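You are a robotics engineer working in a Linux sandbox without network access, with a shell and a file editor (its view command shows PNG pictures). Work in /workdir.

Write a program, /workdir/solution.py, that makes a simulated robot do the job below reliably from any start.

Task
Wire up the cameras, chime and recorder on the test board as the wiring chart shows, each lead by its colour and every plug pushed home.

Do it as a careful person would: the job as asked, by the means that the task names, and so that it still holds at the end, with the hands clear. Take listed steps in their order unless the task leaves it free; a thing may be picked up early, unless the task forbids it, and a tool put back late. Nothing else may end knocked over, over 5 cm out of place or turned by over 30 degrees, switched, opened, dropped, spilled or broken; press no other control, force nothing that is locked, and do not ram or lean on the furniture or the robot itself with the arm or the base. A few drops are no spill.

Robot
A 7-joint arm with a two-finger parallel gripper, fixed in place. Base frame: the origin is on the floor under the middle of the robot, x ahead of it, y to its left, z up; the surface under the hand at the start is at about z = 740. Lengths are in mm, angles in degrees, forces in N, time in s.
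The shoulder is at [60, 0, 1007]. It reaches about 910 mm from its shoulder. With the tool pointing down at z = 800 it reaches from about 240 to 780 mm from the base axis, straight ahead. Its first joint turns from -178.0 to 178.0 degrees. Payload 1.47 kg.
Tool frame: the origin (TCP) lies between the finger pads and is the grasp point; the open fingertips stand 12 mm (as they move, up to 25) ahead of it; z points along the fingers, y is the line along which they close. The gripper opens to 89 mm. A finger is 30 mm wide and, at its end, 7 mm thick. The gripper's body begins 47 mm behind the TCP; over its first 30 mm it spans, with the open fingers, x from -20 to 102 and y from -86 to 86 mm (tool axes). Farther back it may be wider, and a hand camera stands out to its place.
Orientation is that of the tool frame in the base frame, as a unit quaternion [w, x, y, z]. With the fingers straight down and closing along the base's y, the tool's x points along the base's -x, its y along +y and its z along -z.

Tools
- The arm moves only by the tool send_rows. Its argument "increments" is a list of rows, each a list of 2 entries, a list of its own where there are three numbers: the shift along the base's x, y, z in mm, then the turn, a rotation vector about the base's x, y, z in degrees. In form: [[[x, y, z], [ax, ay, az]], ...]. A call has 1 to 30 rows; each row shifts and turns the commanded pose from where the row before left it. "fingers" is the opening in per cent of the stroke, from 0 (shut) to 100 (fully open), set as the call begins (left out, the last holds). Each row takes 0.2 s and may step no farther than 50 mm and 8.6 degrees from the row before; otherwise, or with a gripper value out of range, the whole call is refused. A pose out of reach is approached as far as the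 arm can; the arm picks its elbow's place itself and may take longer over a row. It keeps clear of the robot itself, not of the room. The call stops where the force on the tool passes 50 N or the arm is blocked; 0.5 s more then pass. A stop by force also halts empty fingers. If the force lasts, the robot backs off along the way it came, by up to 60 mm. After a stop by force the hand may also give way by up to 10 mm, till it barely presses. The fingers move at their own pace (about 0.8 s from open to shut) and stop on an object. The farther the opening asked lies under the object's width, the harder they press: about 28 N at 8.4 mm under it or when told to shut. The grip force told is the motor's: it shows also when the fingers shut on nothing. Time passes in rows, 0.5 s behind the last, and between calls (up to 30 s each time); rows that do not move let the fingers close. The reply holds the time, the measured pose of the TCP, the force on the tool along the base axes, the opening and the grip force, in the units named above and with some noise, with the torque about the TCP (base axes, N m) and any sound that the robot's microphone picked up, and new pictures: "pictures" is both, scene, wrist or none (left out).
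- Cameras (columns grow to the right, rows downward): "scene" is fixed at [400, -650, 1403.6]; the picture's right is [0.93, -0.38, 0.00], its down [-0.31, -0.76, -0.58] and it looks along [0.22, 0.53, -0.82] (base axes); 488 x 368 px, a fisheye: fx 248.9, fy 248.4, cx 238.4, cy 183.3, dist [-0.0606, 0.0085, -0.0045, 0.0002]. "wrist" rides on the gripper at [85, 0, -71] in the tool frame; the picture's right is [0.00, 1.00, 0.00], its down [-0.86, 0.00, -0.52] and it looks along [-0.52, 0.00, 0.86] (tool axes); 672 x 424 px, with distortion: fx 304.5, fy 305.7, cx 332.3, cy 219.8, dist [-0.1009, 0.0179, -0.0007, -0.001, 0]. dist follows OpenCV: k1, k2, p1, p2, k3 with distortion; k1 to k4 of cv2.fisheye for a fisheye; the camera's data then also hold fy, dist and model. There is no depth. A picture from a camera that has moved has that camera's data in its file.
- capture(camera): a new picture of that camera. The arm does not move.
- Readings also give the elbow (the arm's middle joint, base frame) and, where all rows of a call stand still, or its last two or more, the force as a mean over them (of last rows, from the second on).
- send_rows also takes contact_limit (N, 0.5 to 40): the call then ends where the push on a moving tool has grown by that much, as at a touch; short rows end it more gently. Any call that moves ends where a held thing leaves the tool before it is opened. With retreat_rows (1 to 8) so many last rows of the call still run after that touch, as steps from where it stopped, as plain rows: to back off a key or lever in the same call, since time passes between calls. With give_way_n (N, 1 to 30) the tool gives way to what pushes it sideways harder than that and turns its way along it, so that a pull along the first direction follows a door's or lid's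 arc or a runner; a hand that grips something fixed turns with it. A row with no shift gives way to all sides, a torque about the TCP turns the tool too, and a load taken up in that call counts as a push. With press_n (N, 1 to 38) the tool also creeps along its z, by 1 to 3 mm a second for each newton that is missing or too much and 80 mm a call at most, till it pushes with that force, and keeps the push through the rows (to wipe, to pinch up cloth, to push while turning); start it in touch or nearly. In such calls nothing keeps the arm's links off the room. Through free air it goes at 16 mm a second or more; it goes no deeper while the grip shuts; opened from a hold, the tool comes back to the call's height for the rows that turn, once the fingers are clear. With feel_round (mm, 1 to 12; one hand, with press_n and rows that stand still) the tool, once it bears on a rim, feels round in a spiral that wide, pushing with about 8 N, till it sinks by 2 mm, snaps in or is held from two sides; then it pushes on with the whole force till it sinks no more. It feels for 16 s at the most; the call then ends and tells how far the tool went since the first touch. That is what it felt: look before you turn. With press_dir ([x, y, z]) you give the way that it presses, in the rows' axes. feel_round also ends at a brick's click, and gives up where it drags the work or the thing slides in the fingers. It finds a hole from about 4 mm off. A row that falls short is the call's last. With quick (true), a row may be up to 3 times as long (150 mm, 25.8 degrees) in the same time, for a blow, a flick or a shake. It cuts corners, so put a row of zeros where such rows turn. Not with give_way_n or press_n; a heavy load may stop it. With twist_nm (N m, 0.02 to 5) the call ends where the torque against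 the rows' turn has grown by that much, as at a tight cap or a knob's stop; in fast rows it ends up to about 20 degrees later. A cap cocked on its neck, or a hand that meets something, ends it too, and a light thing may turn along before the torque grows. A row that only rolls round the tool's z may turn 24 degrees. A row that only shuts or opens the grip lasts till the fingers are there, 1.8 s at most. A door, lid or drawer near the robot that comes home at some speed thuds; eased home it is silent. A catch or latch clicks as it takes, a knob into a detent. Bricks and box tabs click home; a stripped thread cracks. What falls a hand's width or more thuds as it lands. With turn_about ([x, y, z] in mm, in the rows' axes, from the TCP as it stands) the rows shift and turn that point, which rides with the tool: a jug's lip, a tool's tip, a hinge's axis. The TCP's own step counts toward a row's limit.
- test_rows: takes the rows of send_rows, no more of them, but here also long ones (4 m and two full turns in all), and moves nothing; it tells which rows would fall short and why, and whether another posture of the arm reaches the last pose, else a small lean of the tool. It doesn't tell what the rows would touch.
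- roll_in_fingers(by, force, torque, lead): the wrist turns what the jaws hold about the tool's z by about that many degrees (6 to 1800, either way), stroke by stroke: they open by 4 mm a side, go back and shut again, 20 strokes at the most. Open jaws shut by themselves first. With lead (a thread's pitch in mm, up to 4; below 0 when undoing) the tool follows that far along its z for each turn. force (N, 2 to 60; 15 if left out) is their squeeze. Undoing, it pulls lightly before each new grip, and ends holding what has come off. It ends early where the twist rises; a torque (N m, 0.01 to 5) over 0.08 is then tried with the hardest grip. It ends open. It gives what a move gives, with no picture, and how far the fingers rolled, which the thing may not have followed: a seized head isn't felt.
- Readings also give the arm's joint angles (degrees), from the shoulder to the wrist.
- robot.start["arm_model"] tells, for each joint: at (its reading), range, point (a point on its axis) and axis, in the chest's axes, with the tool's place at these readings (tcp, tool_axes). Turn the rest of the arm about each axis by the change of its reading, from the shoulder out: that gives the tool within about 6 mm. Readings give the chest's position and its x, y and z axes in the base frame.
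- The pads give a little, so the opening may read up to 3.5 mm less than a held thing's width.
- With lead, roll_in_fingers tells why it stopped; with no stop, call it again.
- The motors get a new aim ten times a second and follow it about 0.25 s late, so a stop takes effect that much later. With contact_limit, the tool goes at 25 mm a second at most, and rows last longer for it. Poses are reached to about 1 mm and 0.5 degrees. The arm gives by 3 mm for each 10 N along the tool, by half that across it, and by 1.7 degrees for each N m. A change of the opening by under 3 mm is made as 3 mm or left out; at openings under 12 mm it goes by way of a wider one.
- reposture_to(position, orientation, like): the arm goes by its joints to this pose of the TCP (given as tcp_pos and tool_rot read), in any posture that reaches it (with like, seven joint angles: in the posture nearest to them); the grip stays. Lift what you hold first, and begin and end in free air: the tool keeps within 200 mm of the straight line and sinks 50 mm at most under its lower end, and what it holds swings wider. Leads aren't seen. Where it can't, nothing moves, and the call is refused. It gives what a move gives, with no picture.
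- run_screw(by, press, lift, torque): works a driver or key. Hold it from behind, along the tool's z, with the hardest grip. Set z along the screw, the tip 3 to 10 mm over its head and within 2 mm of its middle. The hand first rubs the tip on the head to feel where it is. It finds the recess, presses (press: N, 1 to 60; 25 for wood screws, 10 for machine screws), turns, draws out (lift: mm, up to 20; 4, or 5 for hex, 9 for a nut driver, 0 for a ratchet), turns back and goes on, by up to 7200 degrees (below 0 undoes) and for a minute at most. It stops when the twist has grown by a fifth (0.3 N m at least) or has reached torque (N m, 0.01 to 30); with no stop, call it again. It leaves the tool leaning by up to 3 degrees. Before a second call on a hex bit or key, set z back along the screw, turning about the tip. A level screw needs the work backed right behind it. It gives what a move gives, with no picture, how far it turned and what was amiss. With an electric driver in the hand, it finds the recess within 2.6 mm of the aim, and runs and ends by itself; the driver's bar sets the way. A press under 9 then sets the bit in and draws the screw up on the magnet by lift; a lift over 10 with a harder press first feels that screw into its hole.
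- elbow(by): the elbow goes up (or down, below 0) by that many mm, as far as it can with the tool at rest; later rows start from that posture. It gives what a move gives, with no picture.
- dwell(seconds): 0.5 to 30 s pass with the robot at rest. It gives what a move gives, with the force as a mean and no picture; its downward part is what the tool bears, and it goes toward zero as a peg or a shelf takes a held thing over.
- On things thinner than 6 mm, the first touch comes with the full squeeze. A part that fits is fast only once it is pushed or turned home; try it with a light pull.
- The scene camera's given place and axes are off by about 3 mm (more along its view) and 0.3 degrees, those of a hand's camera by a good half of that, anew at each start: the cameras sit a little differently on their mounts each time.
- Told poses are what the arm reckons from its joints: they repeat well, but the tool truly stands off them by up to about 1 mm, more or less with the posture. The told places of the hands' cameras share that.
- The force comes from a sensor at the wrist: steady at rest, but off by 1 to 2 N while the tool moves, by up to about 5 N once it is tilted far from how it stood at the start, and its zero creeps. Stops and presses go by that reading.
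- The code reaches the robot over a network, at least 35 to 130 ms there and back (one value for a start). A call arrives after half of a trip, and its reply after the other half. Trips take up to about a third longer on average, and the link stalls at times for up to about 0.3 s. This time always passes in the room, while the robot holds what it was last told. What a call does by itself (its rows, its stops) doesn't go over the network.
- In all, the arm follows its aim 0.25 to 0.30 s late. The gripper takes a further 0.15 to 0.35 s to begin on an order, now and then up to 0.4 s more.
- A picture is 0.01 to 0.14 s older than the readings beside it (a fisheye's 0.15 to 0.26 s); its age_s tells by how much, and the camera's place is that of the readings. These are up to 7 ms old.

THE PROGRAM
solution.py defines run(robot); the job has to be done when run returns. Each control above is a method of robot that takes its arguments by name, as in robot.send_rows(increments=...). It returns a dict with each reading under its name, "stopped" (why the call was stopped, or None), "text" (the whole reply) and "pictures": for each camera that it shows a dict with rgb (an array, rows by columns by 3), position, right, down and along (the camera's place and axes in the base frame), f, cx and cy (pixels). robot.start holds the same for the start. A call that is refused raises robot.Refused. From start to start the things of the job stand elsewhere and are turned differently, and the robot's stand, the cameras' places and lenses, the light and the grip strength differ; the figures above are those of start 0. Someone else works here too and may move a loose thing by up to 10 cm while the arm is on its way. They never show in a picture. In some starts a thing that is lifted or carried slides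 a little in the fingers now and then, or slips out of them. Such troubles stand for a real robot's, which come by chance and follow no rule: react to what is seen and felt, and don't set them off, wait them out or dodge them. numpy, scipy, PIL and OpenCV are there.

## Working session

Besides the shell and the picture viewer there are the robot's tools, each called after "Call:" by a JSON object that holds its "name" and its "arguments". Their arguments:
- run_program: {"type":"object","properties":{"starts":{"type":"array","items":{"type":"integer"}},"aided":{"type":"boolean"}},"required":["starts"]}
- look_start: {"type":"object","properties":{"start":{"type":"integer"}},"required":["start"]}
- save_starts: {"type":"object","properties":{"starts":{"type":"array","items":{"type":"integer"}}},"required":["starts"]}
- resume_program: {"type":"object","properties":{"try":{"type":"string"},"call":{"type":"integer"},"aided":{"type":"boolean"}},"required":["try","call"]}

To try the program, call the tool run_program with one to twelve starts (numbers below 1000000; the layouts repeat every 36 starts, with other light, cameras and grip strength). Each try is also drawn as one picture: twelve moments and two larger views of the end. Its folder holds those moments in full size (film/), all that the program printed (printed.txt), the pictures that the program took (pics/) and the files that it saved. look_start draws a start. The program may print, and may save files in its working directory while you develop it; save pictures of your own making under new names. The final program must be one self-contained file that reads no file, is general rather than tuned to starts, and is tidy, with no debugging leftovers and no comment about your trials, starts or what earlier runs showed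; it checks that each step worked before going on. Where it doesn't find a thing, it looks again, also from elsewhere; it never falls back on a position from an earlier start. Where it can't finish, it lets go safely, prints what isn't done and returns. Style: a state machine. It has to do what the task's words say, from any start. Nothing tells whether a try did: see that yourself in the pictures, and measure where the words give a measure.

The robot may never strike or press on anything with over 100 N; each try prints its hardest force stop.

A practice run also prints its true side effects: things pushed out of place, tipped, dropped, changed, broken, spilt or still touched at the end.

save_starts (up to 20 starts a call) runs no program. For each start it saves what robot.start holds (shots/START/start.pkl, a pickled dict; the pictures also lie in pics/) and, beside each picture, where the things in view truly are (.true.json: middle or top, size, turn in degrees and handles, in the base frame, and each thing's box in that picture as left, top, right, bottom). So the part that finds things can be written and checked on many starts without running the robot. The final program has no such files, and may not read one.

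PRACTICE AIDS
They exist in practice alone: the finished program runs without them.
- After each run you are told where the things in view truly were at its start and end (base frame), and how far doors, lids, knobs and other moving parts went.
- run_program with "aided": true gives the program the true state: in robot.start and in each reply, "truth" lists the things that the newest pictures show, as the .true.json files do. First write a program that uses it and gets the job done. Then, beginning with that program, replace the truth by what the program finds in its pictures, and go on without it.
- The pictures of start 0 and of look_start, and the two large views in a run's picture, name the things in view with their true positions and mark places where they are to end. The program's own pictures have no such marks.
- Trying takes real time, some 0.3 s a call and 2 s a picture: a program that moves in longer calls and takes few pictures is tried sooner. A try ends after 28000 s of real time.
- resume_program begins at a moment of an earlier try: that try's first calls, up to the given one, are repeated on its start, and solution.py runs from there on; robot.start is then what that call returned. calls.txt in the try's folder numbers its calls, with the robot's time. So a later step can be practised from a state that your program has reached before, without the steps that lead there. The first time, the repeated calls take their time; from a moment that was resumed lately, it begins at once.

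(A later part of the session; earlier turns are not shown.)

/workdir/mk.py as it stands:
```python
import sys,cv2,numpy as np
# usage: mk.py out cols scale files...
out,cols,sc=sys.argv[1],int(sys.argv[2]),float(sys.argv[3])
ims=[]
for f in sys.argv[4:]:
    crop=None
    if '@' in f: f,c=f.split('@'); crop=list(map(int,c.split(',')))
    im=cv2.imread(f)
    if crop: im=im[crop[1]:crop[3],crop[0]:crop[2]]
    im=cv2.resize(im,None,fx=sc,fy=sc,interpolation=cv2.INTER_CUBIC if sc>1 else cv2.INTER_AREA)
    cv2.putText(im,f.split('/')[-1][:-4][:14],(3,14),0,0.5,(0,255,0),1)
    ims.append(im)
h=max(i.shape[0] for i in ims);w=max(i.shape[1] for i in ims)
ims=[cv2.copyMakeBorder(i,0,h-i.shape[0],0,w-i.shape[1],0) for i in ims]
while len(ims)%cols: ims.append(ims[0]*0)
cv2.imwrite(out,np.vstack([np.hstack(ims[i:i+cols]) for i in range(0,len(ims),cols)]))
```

View /workdir/tmp/a.png

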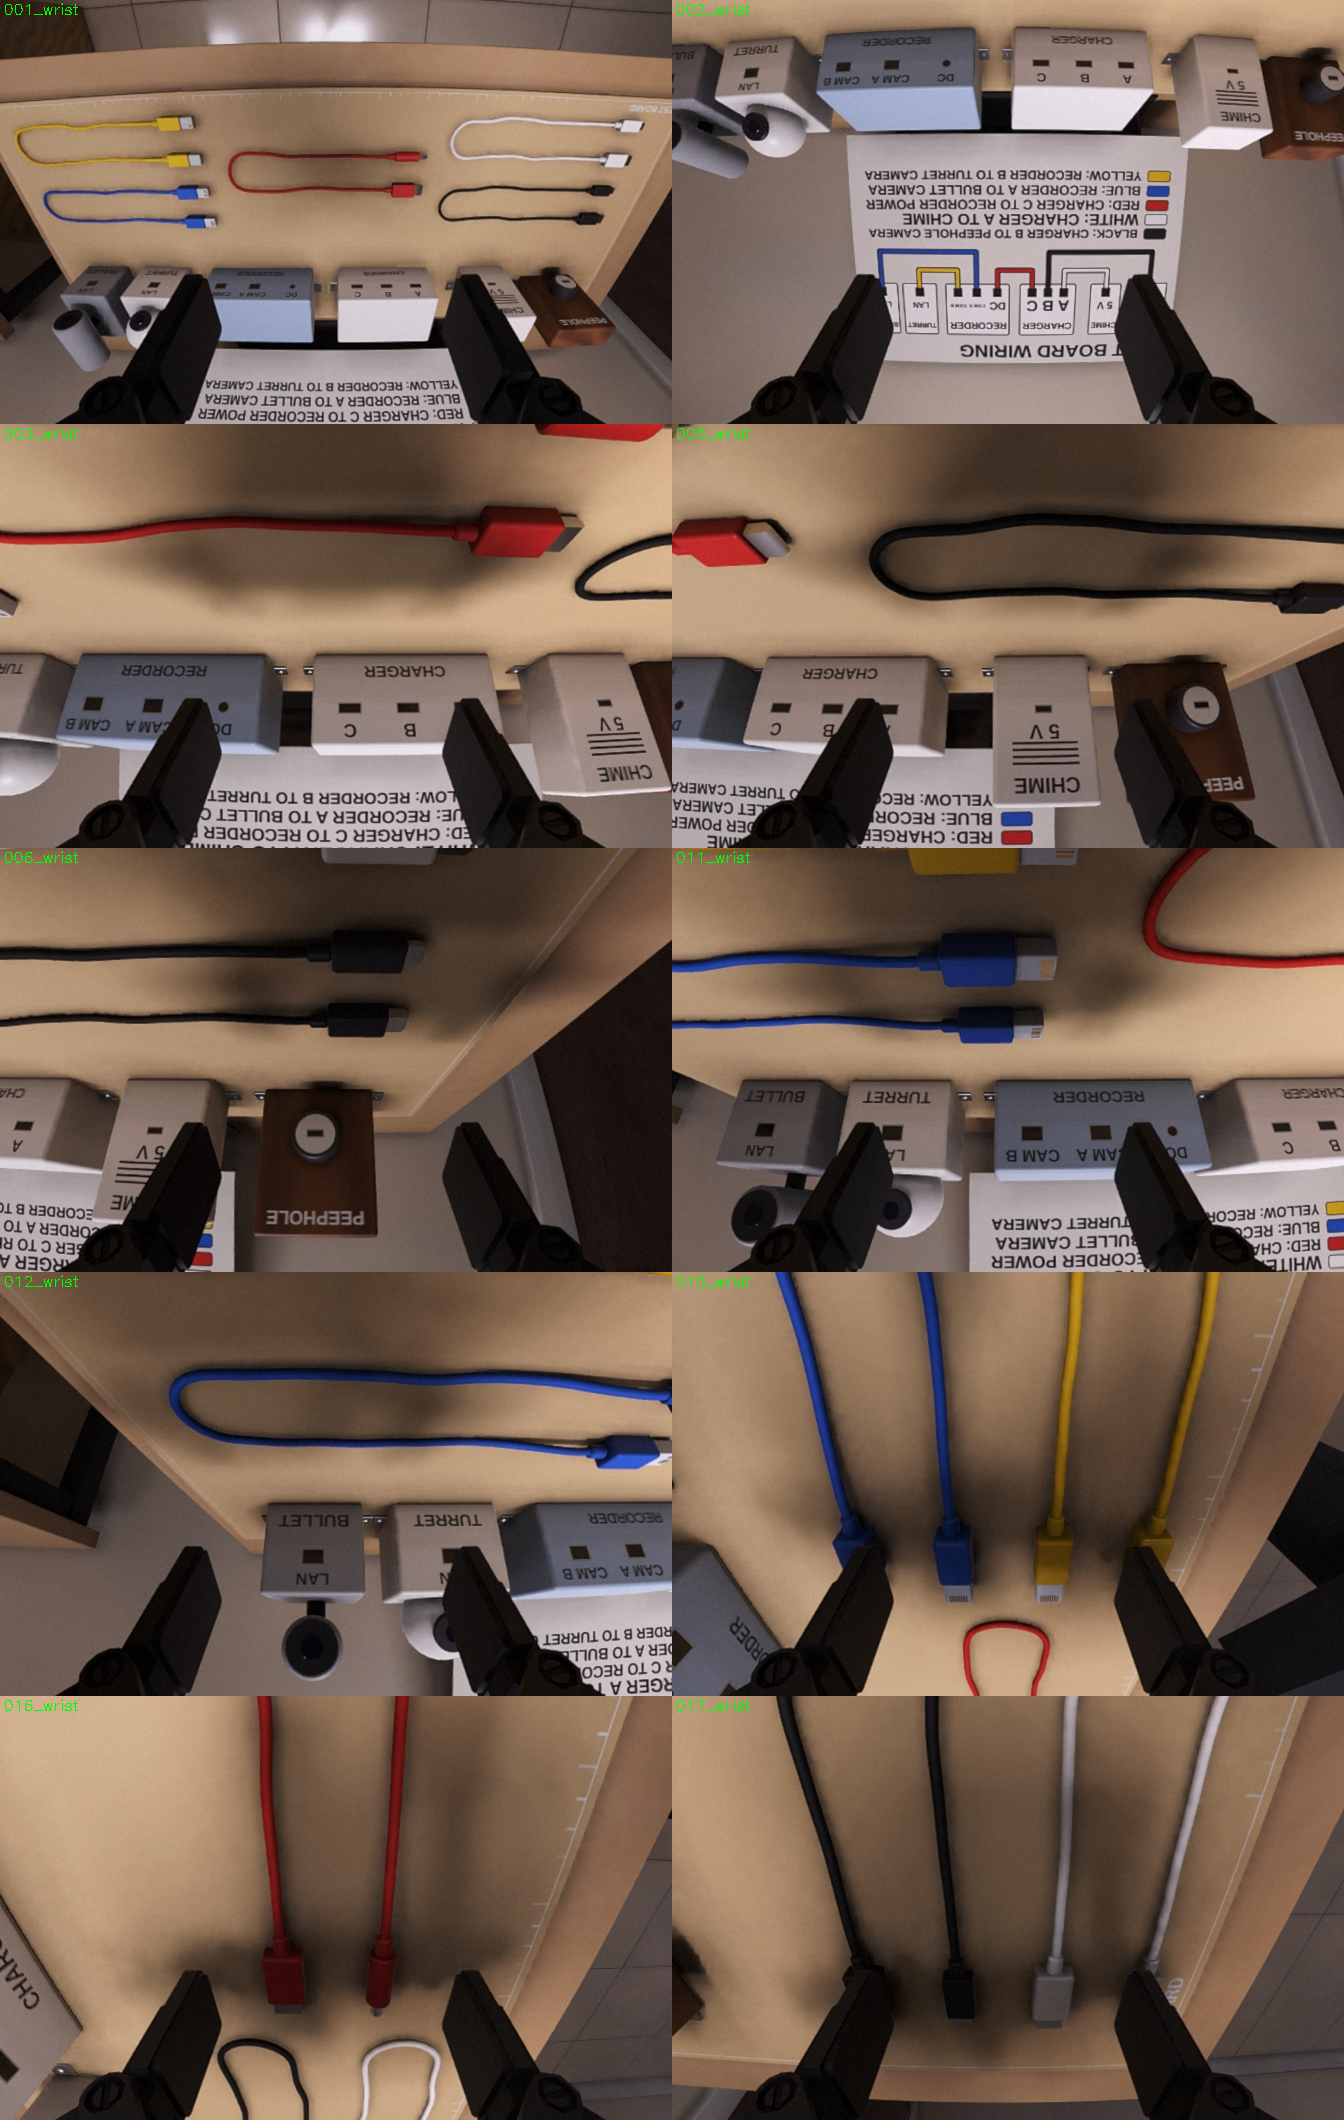

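```bash
cd /workdir
cat > lib.py <<'E'
import json,cv2,numpy as np
from scipy.spatial.transform import Rotation as Ro
class Cam:
    def __init__(s,path):
        d=json.load(open(path+'.json')); s.d=d
        s.im=cv2.imread(path+'.png')
        s.p=np.array(d['position']); s.R=np.array([d['right'],d['down'],d['along']]).T
        s.K=np.array([[d['f'],0,d['cx']],[0,d['fy'],d['cy']],[0,0,1.]]); s.D=np.array(d['dist'],float)
    def ray(s,px):
        n=cv2.undistortPointsIter(np.array(px,float).reshape(-1,1,2),s.K,s.D,None,None,(3,50,1e-9)).reshape(-1,2)
        r=np.c_[n,np.ones(len(n))]@s.R.T
        return r/np.linalg.norm(r,axis=1)[:,None]
    def proj(s,P):
        q=(np.asarray(P,float).reshape(-1,3)-s.p)@s.R
        x,y=q[:,0]/q[:,2],q[:,1]/q[:,2]; r2=x*x+y*y; k1,k2,p1,p2,k3=s.D
        g=1+k1*r2+k2*r2*r2
        return np.c_[s.K[0,0]*(x*g+2*p1*x*y+p2*(r2+2*x*x))+s.K[0,2], s.K[1,1]*(y*g+p1*(r2+2*y*y)+2*p2*x*y)+s.K[1,2]]
    def rect(s,o,a,b,ra,rb,res):
        A,Bb=np.meshgrid(np.arange(ra[0],ra[1],res),np.arange(rb[0],rb[1],res))
        P=o+A[...,None]*a+Bb[...,None]*b
        m=s.proj(P).reshape(A.shape+(2,)).astype(np.float32)
        return cv2.remap(s.im,m,None,cv2.INTER_CUBIC)
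def tri(obs):
    A=np.zeros((3,3));b=np.zeros(3)
    for c,px in obs:
        r=c.ray(px)[0];M=np.eye(3)-np.outer(r,r);A+=M;b+=M@c.p
    P=np.linalg.solve(A,b)
    return P,[np.round(c.proj(P)[0]-px,1).tolist() for c,px in obs]
E
cat > t1.py <<'E'
from lib import *
C={k:Cam(f'runs/004_start0/pics/{k:03d}_wrist') for k in (1,2,3,5,6,11,12)}
O={'peep':{5:(529,281),6:(315,285),2:(661,78)},'chime':{3:(604,279),5:(372,285),6:(155,282),2:(560,71)},'A':{6:(23,278),2:(454,65)},'B':{3:(408,285),5:(160,285),11:(654,277),2:(412,64)},
'C':{3:(349,285),5:(108,284),11:(609,279),2:(369,63)},'DC':{3:(223,283),11:(500,283),2:(274,63)},'cA':{3:(153,282),11:(428,284),12:(635,279),2:(220,65)},'cB':{3:(94,280),11:(360,285),12:(580,281),2:(171,66)},'tur':{11:(220,285),2:(79,73)},'bul':{11:(93,282),12:(313,285)}}
c=np.array([387,406,748.]); B=Ro.from_euler('z',-45,degrees=True).as_matrix()
def refine(cam,px):
    g=cv2.cvtColor(cam.im,cv2.COLOR_BGR2GRAY).astype(float)
    x,y=px; x0=max(x-18,0);w=g[y-10:y+11,x0:x+19]
    bg=np.percentile(w,70);lo=w.min()
    m=(w<(bg+lo)/2).astype(np.uint8);n,l=cv2.connectedComponents(m)
    m=cv2.dilate((l==l[10,x-x0]).astype(np.uint8),np.ones((3,3)))
    wt=np.clip((bg-w)/(bg-np.median(w[l==l[10,x-x0]])),0,1)*m
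    Y,X=np.mgrid[:w.shape[0],:w.shape[1]]
    return np.array([x0+(wt*X).sum()/wt.sum(),y-10+(wt*Y).sum()/wt.sum()])
for k,o in O.items():
    P,e=tri([(C[i],refine(C[i],px)) for i,px in o.items()])
    print(k,np.round(B.T@(P-c),2),e)
E
python3 t1.py; P=runs/004_start0/pics; python3 mk.py tmp/a.png 3 4 $P/003_wrist.png@320,255,440,315 $P/011_wrist.png@340,255,460,315 $P/006_wrist.png@260,245,380,320 $P/005_wrist.png@320,255,440,315  $P/005_wrist.png@10,80,130,160 $P/011_wrist.png@270,75,390,150 $P/015_wrist.png@240,250,400,340 $P/016_wrist.png@245,240,405,330 $P/017_wrist.png@250,250,410,340
```

```text
peep [-308.61   58.62   39.25] [[0.5, -0.3], [-0.4, -0.4], [-0.2, 0.5]]
chime [-204.12   59.88   39.05] [[0.0, -0.0], [0.3, -0.4], [-0.5, -0.4], [-0.1, 0.6]]
A [-104.37   60.96   38.75] [[-0.3, -0.6], [0.1, 0.5]]
B [-67.22  60.37  38.98] [[0.5, -0.3], [-0.5, -0.5], [-0.6, 0.5], [0.2, 0.1]]
C [-30.27  60.73  38.96] [[0.4, -0.3], [-0.5, -0.5], [-0.5, 0.6], [0.3, 0.1]]
DC [50.67 61.01 38.98] [[-0.1, -0.4], [-0.1, 0.5], [0.2, -0.2]]
cA [98.52 61.33 39.02] [[-0.3, -0.4], [0.2, 0.6], [-0.3, -0.0], [0.2, -0.2]]
cB [142.5   61.79  38.98] [[-0.3, -0.3], [0.2, 0.6], [-0.3, -0.1], [0.2, -0.1]]
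tur [235.85  65.    37.93] [[1.2, -1.1], [-0.8, 0.7]]
bul [322.7   63.15  38.67] [[-0.0, 0.4], [0.0, -0.4]]
```

View /workdir/tmp/a.png

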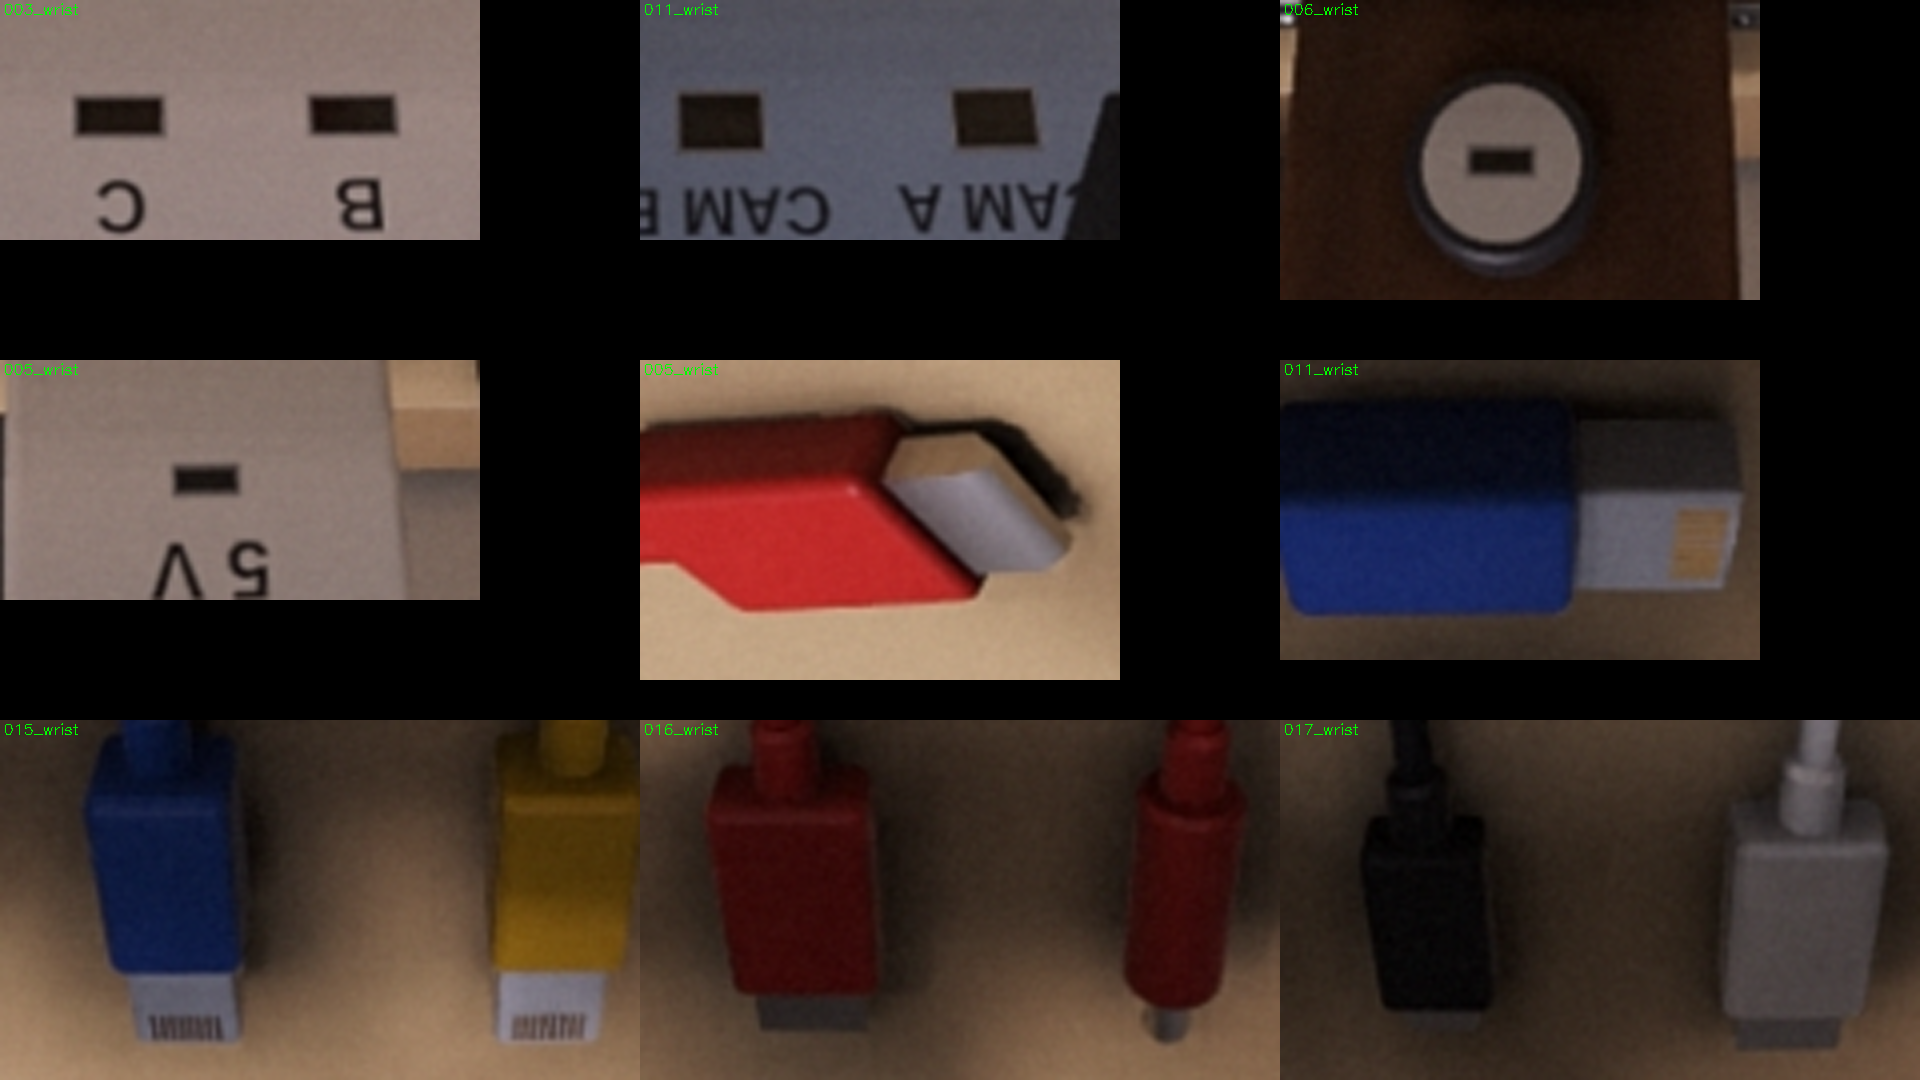

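```bash
cd /workdir
cat > t2.py <<'E'
import json,numpy as np,pickle
np.set_printoptions(precision=1,suppress=True,linewidth=200)
from scipy.spatial.transform import Rotation as Ro
def things(s):
    T=[]
    for c in ('scene','wrist'):
        for t in json.load(open(f'shots/{s}/pics/000_{c}.true.json'))['things']:
            t.pop('box',None)
            if t not in T: T.append(t)
    return T
out={}
for s in range(36):
    T=things(s)
    b=[t for t in T if t['name']=='test board']
    yaw=np.mean([t['yaw'] for t in T if 'plug' in t['name']])-90
    B=Ro.from_euler('z',yaw,degrees=True).as_matrix()[:2,:2]
    ys=[np.array(t['centre'][:2]) for t in T if t['name']=='yellow network plug']
    c=np.mean(ys,0)-B@[165.5,-114.5] if len(ys)==2 else np.array(b[0]['centre'][:2])
    out[s]=(c[0],c[1],yaw)
    print(s,c,b[0]['centre'] if b else '',yaw,' '.join(t['name'][:1]+t['name'].split()[1][:1]+str(np.round(B.T@(t['centre'][:2]-c)).astype(int)) for t in sorted(T,key=lambda t:t['name']) if 'plug' in t['name'] and 'yellow' not in t['name']))
pickle.dump(out,open('boards.pkl','wb'))
E
python3 t2.py
```

```text
0 [386.9 406. ] [387.0, 406.0, 799.0] -45.0 bn[166 -14] bn[166 -54] rr[-81 -95] ru[-82 -55]
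1 [409.4 441. ]  -45.0 bs[-331  -51] bu[-331  -11] bn[167 -14] bn[166 -55] rr[-82 -93] ru[-81 -53] ws[-331 -131] wu[-331  -91]
2 [452.4 477.1]  -47.0 bs[-331  -57] bu[-331  -17] bn[164 -14] bn[165 -55] rr[-82 -95] ru[-82 -56] ws[-331 -137] wu[-332  -97]
3 [492.9 377. ]  -45.0 bn[166 -15] bn[166 -54] rr[-82 -93] ru[-81 -53] wu[-332  -93]
4 [543.4 361. ] [545.0, 360.0, 799.0] -45.0 bs[-331  -54] bu[-331  -14] bn[166 -15] bn[166 -55] rr[-82 -94] ru[-82 -55] ws[-331 -135] wu[-331  -94]
5 [357.9 409.6]  -46.0 bs[-331  -53] bu[-331  -12] bn[166 -14] bn[166 -55] rr[-81 -94] ru[-81 -53] ws[-332 -133] wu[-331  -93]
6 [517.9 338.5]  -45.0 bn[165 -15] bn[165 -55] rr[-82 -96] ru[-82 -55]
7 [400.4 297. ] [403.0, 297.0, 799.0] -45.0 bn[166 -14] bn[165 -54] rr[-82 -93] ru[-81 -53]
8 [371.4 432.6] [371.0, 432.0, 799.0] -47.0 bs[-332  -59] bu[-332  -19] bn[165 -15] bn[165 -54] rr[-82 -96] ru[-82 -57] ws[-331 -139] wu[-332  -99]
9 [443.9 353.6] [445.0, 354.0, 799.0] -47.0 bs[-332  -53] bu[-332  -13] bn[165 -14] bn[165 -54] rr[-82 -93] ru[-82 -53] ws[-332 -134] wu[-332  -93]
10 [464.9 378.6]  -46.0 bs[-332  -56] bu[-332  -17] bn[166 -15] bn[166 -55] rr[-82 -96] ru[-82 -56] wu[-332  -97]
11 [404.9 396. ] [408.0, 396.0, 799.0] -45.0 bs[-331  -51] bu[-331  -10] bn[166 -15] bn[166 -54] rr[-81 -93] ru[-81 -52] wu[-331  -90]
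12 [486.5 382.1]  -43.0 bs[-331  -50] bu[-331  -11] bn[165 -14] bn[166 -54] rr[-81 -92] ru[-81 -53] ws[-332 -130] wu[-332  -91]
13 [479.4 448.1] [480.0, 447.0, 799.0] -47.0 bs[-331  -57] bu[-331  -17] bn[166 -14] bn[166 -54] rr[-81 -96] ru[-82 -56] ws[-330 -137] wu[-331  -98]
14 [508.4 341.1]  -47.0 bu[-332  -16] bn[164 -14] bn[165 -55] rr[-82 -96] ru[-82 -56] wu[-332  -97]
15 [380.9 406.6] [383.0, 407.0, 799.0] -46.0 bn[166 -14] bn[166 -55] rr[-82 -93] ru[-81 -53]
16 [436.4 483.6] [436.0, 483.0, 799.0] -47.0 bn[165 -15] bn[166 -55] rr[-81 -96] ru[-82 -55]
17 [500.4 405. ]  -45.0 bs[-331  -51] bu[-331  -11] bn[167 -14] bn[166 -55] rr[-81 -92] ru[-81 -53] ws[-331 -130] wu[-331  -91]
18 [403.4 468. ]  -45.0 bn[166 -14] bn[165 -54] rr[-82 -93] ru[-81 -53]
19 [400.3 441.2]  -45.4 bs[-331  -54] bu[-331  -14] bn[166 -15] bn[166 -54] rr[-81 -94] ru[-81 -54] ws[-331 -134] wu[-331  -94]
20 [441.9 274.6]  -46.0 bs[-332  -54] bu[-332  -13] bn[165 -14] bn[166 -54] rr[-82 -94] ru[-82 -54] ws[-332 -134] wu[-332  -94]
21 [476.5 383.8] [477.0, 384.0, 799.0] -44.0 bs[-332  -56] bu[-332  -16] bn[165 -14] bn[165 -54] rr[-81 -95] ru[-81 -55] ws[-331 -136] wu[-331  -96]
22 [477.4 455.6]  -46.0 bs[-332  -57] bu[-332  -16] bn[165 -14] bn[165 -54] rr[-82 -95] ru[-82 -55] ws[-331 -137] wu[-332  -97]
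23 [367.5 404.3] [370.0, 404.0, 799.0] -44.0 bn[166 -14] bn[166 -54] rr[-82 -93] ru[-82 -53]
24 [422.9 304.6]  -46.0 bu[-332  -17] bn[165 -14] bn[166 -54] ru[-82 -56] wu[-332  -97]
25 [402.5 396.8] [404.0, 396.0, 799.0] -44.0 bs[-331  -54] bu[-332  -14] bn[165 -15] bn[165 -55] rr[-82 -94] ru[-81 -55] ws[-332 -134] wu[-332  -93]
26 [506.5 416.3]  -44.0 bs[-331  -55] bu[-331  -15] bn[165 -15] bn[166 -54] rr[-82 -95] ru[-82 -54] ws[-331 -134] wu[-332  -95]
27 [402.4 361.6] [402.0, 361.0, 799.0] -46.0 bs[-331  -57] bu[-332  -18] bn[164 -15] bn[165 -54] rr[-82 -96] ru[-82 -56] ws[-331 -138] wu[-331  -98]
28 [411.5 446.8]  -44.0 bs[-331  -54] bu[-331  -14] bn[166 -14] bn[165 -54] rr[-81 -94] ru[-81 -54] ws[-332 -134] wu[-332  -93]
29 [447.5 347.8] [448.0, 347.0, 799.0] -44.0 bn[165 -14] bn[165 -54] rr[-82 -96] ru[-82 -55]
30 [483.3 312.1] [485.0, 312.0, 799.0] -48.0 bu[-332  -14] bn[166 -14] bn[166 -55] rr[-82 -94] ru[-81 -54] wu[-331  -94]
31 [440.4 474. ]  -45.0 bn[165 -14] bn[166 -55]
32 [370.9 492.6] [373.0, 492.0, 799.0] -46.0 bn[166 -14] bn[166 -55] rr[-81 -94] ru[-81 -54]
33 [395.5 452.1] [398.0, 452.0, 799.0] -43.0 bs[-330  -51] bu[-330  -12] bn[166 -15] bn[166 -54] rr[-81 -92] ru[-81 -54] ws[-331 -131] wu[-331  -91]
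34 [518.9 413.1]  -47.0 bn[165 -14] bn[166 -54] rr[-82 -96] ru[-82 -56]
35 [326.5 378.8] [329.0, 378.0, 799.0] -44.0 bs[-331  -52] bu[-330  -13] bn[166 -14] bn[166 -55] rr[-81 -94] ru[-81 -54] ws[-331 -133] wu[-331  -93]
```

```bash
cd /workdir
cat > kin.py <<'E'
import numpy as np,pickle
from scipy.spatial.transform import Rotation as Ro
from scipy.optimize import minimize
np.set_printoptions(precision=0,suppress=True,linewidth=200)
st=pickle.load(open('shots/0/start.pkl','rb'));M=st['arm_model']
AT=np.array(M['at']);PT=np.array(M['point'])+[0,0,1007];AX=np.array(M['axis']);AX/=np.linalg.norm(AX,axis=1)[:,None]
T0=np.array(M['tcp'])+[0,0,1007];R0=np.array(M['tool_axes']).T;RNG=np.array(M['range'])
def rot(a,t):
    K=np.array([[0,-a[2],a[1]],[a[2],0,-a[0]],[-a[1],a[0],0]]);return np.eye(3)+np.sin(t)*K+(1-np.cos(t))*K@K
def fk(q):
    R=np.eye(3);t=np.zeros(3);P=[];A=[]
    for i in range(7):
        P.append(R@PT[i]+t);A.append(R@AX[i])
        r=rot(AX[i],np.radians(q[i]-AT[i]));t=t+R@(PT[i]-r@PT[i]);R=R@r
    p=R@T0+t;A=np.array(A);P=np.array(P)
    return p,R@R0,np.vstack([np.cross(A,p-P).T,A.T*300])*np.pi/180,P
def ik(p,R,q,pref=None,W=None,n=150):
    q=np.array(q,float)
    for i in range(n):
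        pp,RR,J,_=fk(q)
        e=np.r_[p-pp,Ro.from_matrix(R@RR.T).as_rotvec()*300]
        Ji=J.T@np.linalg.inv(J@J.T+0.01*np.eye(6))
        dq=Ji@e
        if pref is not None and i<n-10:
            N=np.linalg.svd(J)[2][-1]
            dq+=N*np.clip(N@((pref-q)*W)*0.3,-3,3)
        q=q+dq/max(1,np.abs(dq).max()/10)
    return q,np.linalg.norm(e)
def ori(yaw,head,tilt):
    return Ro.from_euler('z',yaw+head,degrees=True).as_matrix()@Ro.from_euler('y',-tilt,degrees=True).as_matrix()@np.diag([-1,1,-1.])
boards=pickle.load(open('boards.pkl','rb'))
def W(s,p):
    x,y,yaw=boards[s];return np.array([x,y,748])+Ro.from_euler('z',yaw,degrees=True).apply(p)
def family(p,R,q0):
    q,e=ik(p,R,q0,n=60)
    if e>1: return None
    out=[q]
    for sg in (1,-1):
        qq=q.copy();Np=None
        for k in range(70):
            N=np.linalg.svd(fk(qq)[2])[2][-1]
            if Np is None: N=N*sg
            elif N@Np<0: N=-N
            Np=N;qq,e=ik(p,R,qq+N*5,n=2)
            if (qq[:6]<RNG[:6,0]).any() or (qq[:6]>RNG[:6,1]).any(): break
            out=out+[qq] if sg>0 else [qq]+out
    return np.array(out)
if __name__=='__main__':
  for s in (32,16,0,7,4,20):
    for tilt in (0,10,20,30):
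        print('start',s,'tilt',tilt)
        for u in (-308,-204,-67,322):
            R=ori(boards[s][2],90,tilt);p=W(s,[u,38,35])-R[:,2]*24
            az=np.degrees(np.arctan2(p[1],p[0]-60))
            F=family(p,R,[az,30,0,100,0,40,az+135])
            if F is None: print('  ',u,'unreach');continue
            ok=F[F[:,6]<170]
            z=np.array([fk(q)[3][3][2] for q in ok]) if len(ok) else None
            print('  ',u,'j7 range',F[:,6].min().round(),F[:,6].max().round(), (ok[z.argmax()],z.max().round()) if len(ok) else None)
E
python3 kin.py | sed 's/np.float64//; s/array//'
```

```text
start 32 tilt 0
   -308 unreach
   -204 j7 range 186.0 233.0 None
   -67 j7 range 165.0 232.0 (([103.,  66., -67.,  79.,  61.,  75., 170.]), (1108.0))
   322 j7 range 129.0 197.0 (([ 27.,  41.,  -0.,  85.,   0.,  54., 163.]), (1193.0))
start 32 tilt 10
   -308 j7 range 201.0 237.0 None
   -204 j7 range 180.0 243.0 None
   -67 j7 range 161.0 239.0 (([108.,  55., -58.,  93.,  53.,  52., 170.]), (1154.0))
   322 j7 range 122.0 201.0 (([ 25.,  35.,   2.,  99.,   3.,  37., 160.]), (1218.0))
start 32 tilt 20
   -308 j7 range 195.0 250.0 None
   -204 j7 range 178.0 252.0 None
   -67 j7 range 158.0 248.0 (([110.,  47., -51., 105.,  51.,  32., 170.]), (1182.0))
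   322 j7 range 114.0 205.0 (([ 25.,  31.,   2., 110.,  15.,  21., 149.]), (1231.0))
start 32 tilt 30
   -308 j7 range 193.0 262.0 None
   -204 j7 range 176.0 264.0 None
   -67 j7 range 153.0 261.0 (([107.,  41., -40., 113.,  49.,  11., 170.]), (1201.0))
   322 j7 range 101.0 211.0 (([ 22.,  30.,   7., 116.,  40.,   7., 124.]), (1235.0))
start 16 tilt 0
   -308 unreach
   -204 j7 range 186.0 224.0 None
   -67 j7 range 165.0 224.0 (([ 91.,  67., -63.,  69.,  58.,  76., 169.]), (1099.0))
   322 j7 range 134.0 187.0 (([ 24.,  53.,  -0.,  64.,   0.,  63., 161.]), (1142.0))
start 16 tilt 10
   -308 j7 range 201.0 227.0 None
   -204 j7 range 178.0 236.0 None
   -67 j7 range 159.0 231.0 (([ 95.,  54., -50.,  86.,  47.,  52., 170.]), (1152.0))
   322 j7 range 126.0 193.0 (([ 22.,  44.,   2.,  83.,   3.,  44., 157.]), (1181.0))
start 16 tilt 20
   -308 j7 range 191.0 244.0 None
   -204 j7 range 174.0 246.0 None
   -67 j7 range 155.0 240.0 (([ 96.,  47., -43.,  99.,  45.,  31., 169.]), (1181.0))
   322 j7 range 117.0 197.0 (([ 22.,  39.,   1.,  96.,  14.,  27., 148.]), (1201.0))
start 16 tilt 30
   -308 j7 range 188.0 256.0 None
   -204 j7 range 171.0 258.0 None
   -67 j7 range 148.0 252.0 (([ 93.,  41., -33., 108.,  43.,  11., 168.]), (1198.0))
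   322 j7 range 104.0 202.0 (([ 21.,  37.,   3., 103.,  35.,  14., 127.]), (1209.0))
start 0 tilt 0
   -308 j7 range 184.0 243.0 None
   -204 j7 range 169.0 242.0 (([119.,  78., -84.,  85.,  77.,  85., 170.]), (1064.0))
   -67 j7 range 151.0 234.0 (([ 98.,  42., -49., 101.,  38.,  55., 169.]), (1202.0))
   322 j7 range 118.0 191.0 (([ 19.,  38.,   0.,  90.,  -0.,  52., 154.]), (1204.0))
start 0 tilt 10
   -308 j7 range 181.0 251.0 None
   -204 j7 range 166.0 248.0 (([125.,  64., -72.,  98.,  67.,  61., 170.]), (1120.0))
   -67 j7 range 148.0 239.0 (([ 99.,  34., -44., 114.,  35.,  36., 170.]), (1230.0))
   322 j7 range 112.0 193.0 (([ 18.,  33.,   0., 102.,   7.,  36., 148.]), (1225.0))
start 0 tilt 20
   -308 j7 range 179.0 259.0 None
   -204 j7 range 164.0 257.0 (([129.,  56., -65., 108.,  64.,  40., 170.]), (1153.0))
   -67 j7 range 144.0 247.0 (([100.,  29., -39., 123.,  37.,  18., 168.]), (1243.0))
   322 j7 range 103.0 195.0 (([ 16.,  29.,   2., 112.,  21.,  22., 134.]), (1237.0))
start 0 tilt 30
   -308 j7 range 178.0 271.0 None
   -204 j7 range 161.0 269.0 (([128.,  48., -54., 116.,  62.,  17., 170.]), (1181.0))
   -67 j7 range 134.0 262.0 (([ 90.,  26., -25., 131.,  36.,  -2., 168.]), (1251.0))
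   322 j7 range 90.0 198.0 (([ 15.,  28.,   5., 116.,  52.,  13., 106.]), (1240.0))
start 7 tilt 0
   -308 j7 range 168.0 251.0 (([132.,  72., -83., 100.,  74.,  80., 170.]), (1089.0))
   -204 j7 range 154.0 245.0 (([120.,  41., -62., 114.,  46.,  54., 169.]), (1210.0))
   -67 j7 range 137.0 232.0 (([ 87.,  22., -39., 123.,  21.,  41., 169.]), (1263.0))
   322 j7 range 106.0 182.0 (([  9.,  36.,   0.,  94.,  -0.,  50., 144.]), (1214.0))
start 7 tilt 10
   -308 j7 range 167.0 257.0 (([140.,  66., -79., 110.,  72.,  62., 170.]), (1117.0))
   -204 j7 range 153.0 250.0 (([125.,  34., -60., 124.,  45.,  36., 170.]), (1235.0))
   -67 j7 range 134.0 235.0 (([ 88.,  16., -38., 133.,  21.,  25., 170.]), (1276.0))
   322 j7 range 100.0 183.0 (([  6.,  31.,   1., 105.,   9.,  37., 135.]), (1231.0))
start 7 tilt 20
   -308 j7 range 166.0 266.0 (([146.,  59., -73., 119.,  72.,  43., 169.]), (1144.0))
   -204 j7 range 150.0 258.0 (([127.,  30., -56., 132.,  49.,  18., 168.]), (1247.0))
   -67 j7 range 129.0 242.0 (([ 81.,  13., -28., 142.,  21.,   7., 169.]), (1283.0))
   322 j7 range 92.0 183.0 (([  3.,  28.,   4., 113.,  25.,  26., 120.]), (1241.0))
start 7 tilt 30
   -308 j7 range 164.0 279.0 (([146.,  50., -63., 125.,  71.,  20., 170.]), (1177.0))
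   -204 j7 range 143.0 276.0 (([117.,  24., -40., 139.,  48.,  -4., 169.]), (1259.0))
   -67 j7 range 72.0 301.0 (([ 59.,  12.,  -4., 150.,  19., -12., 170.]), (1282.0))
   322 j7 range 80.0 183.0 (([  4.,  27.,   3., 116.,  55.,  21.,  92.]), (1244.0))
start 4 tilt 0
   -308 j7 range 171.0 227.0 None
   -204 j7 range 158.0 223.0 (([ 86.,  55., -47.,  77.,  41.,  65., 169.]), (1145.0))
   -67 j7 range 144.0 212.0 (([ 57.,  44., -19.,  83.,  16.,  56., 169.]), (1184.0))
   322 unreach
start 4 tilt 10
   -308 j7 range 166.0 235.0 (([108.,  67., -67.,  81.,  65.,  63., 170.]), (1103.0))
   -204 j7 range 153.0 230.0 (([ 89.,  46., -41.,  93.,  38.,  45., 169.]), (1183.0))
   -67 j7 range 139.0 217.0 (([ 55.,  36., -14.,  98.,  14.,  37., 169.]), (1213.0))
   322 j7 range 129.0 162.0 (([  9.,  68.,   3.,  40.,   3.,  64., 144.]), (1069.0))
start 4 tilt 20
   -308 j7 range 162.0 244.0 (([111.,  57., -57.,  94.,  58.,  40., 169.]), (1143.0))
   -204 j7 range 148.0 237.0 (([ 88.,  39., -34., 105.,  36.,  25., 169.]), (1206.0))
   -67 j7 range 132.0 224.0 (([ 52.,  32.,  -8., 110.,  13.,  19., 168.]), (1229.0))
   322 j7 range 114.0 169.0 (([  9.,  56.,   1.,  64.,  15.,  44., 135.]), (1127.0))
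start 4 tilt 30
   -308 j7 range 157.0 257.0 (([108.,  49., -45., 104.,  53.,  18., 169.]), (1172.0))
   -204 j7 range 140.0 250.0 (([ 83.,  35., -24., 114.,  34.,   6., 168.]), (1218.0))
   -67 j7 range 120.0 235.0 (([ 44.,  30.,   1., 119.,   9.,   1., 170.]), (1234.0))
   322 j7 range 102.0 172.0 (([  6.,  51.,   4.,  77.,  29.,  31., 120.]), (1149.0))
start 20 tilt 0
   -308 j7 range 163.0 248.0 (([125.,  59., -72., 102.,  61.,  68., 170.]), (1146.0))
   -204 j7 range 150.0 241.0 (([109.,  36., -55., 114.,  39.,  50., 169.]), (1225.0))
   -67 j7 range 133.0 227.0 (([ 69.,  22., -26., 120.,  14.,  41., 170.]), (1262.0))
   322 j7 range 109.0 176.0 (([  6.,  42.,  -0.,  83.,   0.,  55., 142.]), (1188.0))
start 20 tilt 10
   -308 j7 range 162.0 254.0 (([131.,  52., -69., 113.,  60.,  50., 170.]), (1174.0))
   -204 j7 range 148.0 245.0 (([113.,  29., -53., 125.,  38.,  33., 170.]), (1247.0))
   -67 j7 range 130.0 230.0 (([ 69.,  16., -25., 131.,  15.,  25., 169.]), (1275.0))
   322 j7 range 102.0 178.0 (([  4.,  37.,   1.,  95.,   9.,  41., 134.]), (1210.0))
start 20 tilt 20
   -308 j7 range 161.0 262.0 (([135.,  45., -63., 122.,  60.,  30., 170.]), (1197.0))
   -204 j7 range 145.0 253.0 (([113.,  25., -48., 133.,  40.,  14., 169.]), (1259.0))
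   -67 j7 range 124.0 236.0 (([ 58.,  13., -12., 140.,  14.,   7., 169.]), (1281.0))
   322 j7 range 93.0 178.0 (([  1.,  34.,   2., 103.,  24.,  30., 120.]), (1222.0))
start 20 tilt 30
   -308 j7 range 157.0 276.0 (([133.,  39., -54., 128.,  62.,  10., 168.]), (1214.0))
   -204 j7 range 134.0 272.0 (([100.,  21., -31., 140.,  42.,  -6., 167.]), (1265.0))
   -67 j7 range 64.0 297.0 (([ 40.,  14.,   7., 147.,  15., -11., 167.]), (1279.0))
   322 j7 range 82.0 177.0 (([ -1.,  32.,   5., 108.,  47.,  23.,  97.]), (1227.0))
```

```bash
cd /workdir
cat > t3.py <<'E'
from lib import *
c=np.array([387,406,748.]); B=Ro.from_euler('z',-44.6,degrees=True).as_matrix()
C={k:Cam(f'runs/004_start0/pics/{k:03d}_wrist') for k in (1,2,3,5,6,11,12,15,16,17)}
for n,o in {'chart bl':{1:(456,348),2:(515,134)},'chart br':{2:(176,136),12:(453,377)},'yellow sw':{2:(487,176),5:(344,374),11:(665,361)},'red sw':{2:(485,206),5:(344,414)},
 'bullet lens':{11:(90,368),12:(312,376)},'turret lens':{11:(219,361),2:(84,127),12:(446,359)},'chime top l':{5:(428,381),2:(601,147)},'door top r':{6:(253,386),2:(591,154),1:(548,345)},'charger top r':{3:(313,330),2:(341,87),5:(72,322)}}.items():
    P,e=tri([(C[i],px) for i,px in o.items()]);print(n,np.round(B.T@(P-c),1),e)
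def grid(im,ra,rb,res,step=10):
    im=np.clip((im/255.)**0.6*255,0,255).astype(np.uint8)
    for a in range(int(np.ceil(ra[0]/step))*step,ra[1],step):
        x=int((a-ra[0])/res);cv2.line(im,(x,0),(x,8),(0,255,0));cv2.putText(im,str(a),(x-12,20),0,.35,(0,255,0))
    for b in range(int(np.ceil(rb[0]/step))*step,rb[1],step):
        y=int((b-rb[0])/res);cv2.line(im,(0,y),(8,y),(0,255,0));cv2.putText(im,str(b),(10,y+4),0,.35,(0,255,0))
    return im
ims=[]
for k,u,v,z in ((15,165,-74,12),(16,-82,-74,9),(17,-331,-74,9),(11,165,-54,12),(3,-82,-54,9),(6,-331,-34,8.5)):
    ra=(u-35,u+40);rb=(-v-35,-v+35)
    ims.append(grid(C[k].rect(c+[0,0,z],B[:,0],-B[:,1],ra,rb,0.15),ra,rb,0.15))
cv2.imwrite('tmp/a.png',np.vstack([np.hstack(ims[:3]),np.hstack(ims[3:])]))
E
python3 t3.py
```

```text
chart bl [-146.6   77.7  106.3] [[7.7, -11.5], [-14.9, 12.5]]
chart br [193.7 154.6  82.5] [[-10.0, 17.1], [10.8, -23.9]]
yellow sw [-188.9  185.8   99.8] [[-0.5, 0.1], [0.2, 1.3], [-0.1, -1.4]]
red sw [-188.6  195.7  135. ] [[-0.2, -0.3], [0.2, 0.3]]
bullet lens [323.3  78.8  93.8] [[-0.1, 0.5], [0.0, -0.6]]
turret lens [235.3  80.6  84.6] [[-1.0, -0.6], [0.3, 0.9], [0.9, -0.6]]
chime top l [-240.4   74.6  101.1] [[5.8, 7.0], [-4.5, -3.8]]
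door top r [-263.7  107.1  101. ] [[0.0, -1.5], [0.1, 2.3], [-0.5, -1.2]]
charger top r [-7.3 62.2 64.9] [[0.0, -3.8], [1.6, 3.2], [-3.3, -0.2]]
```

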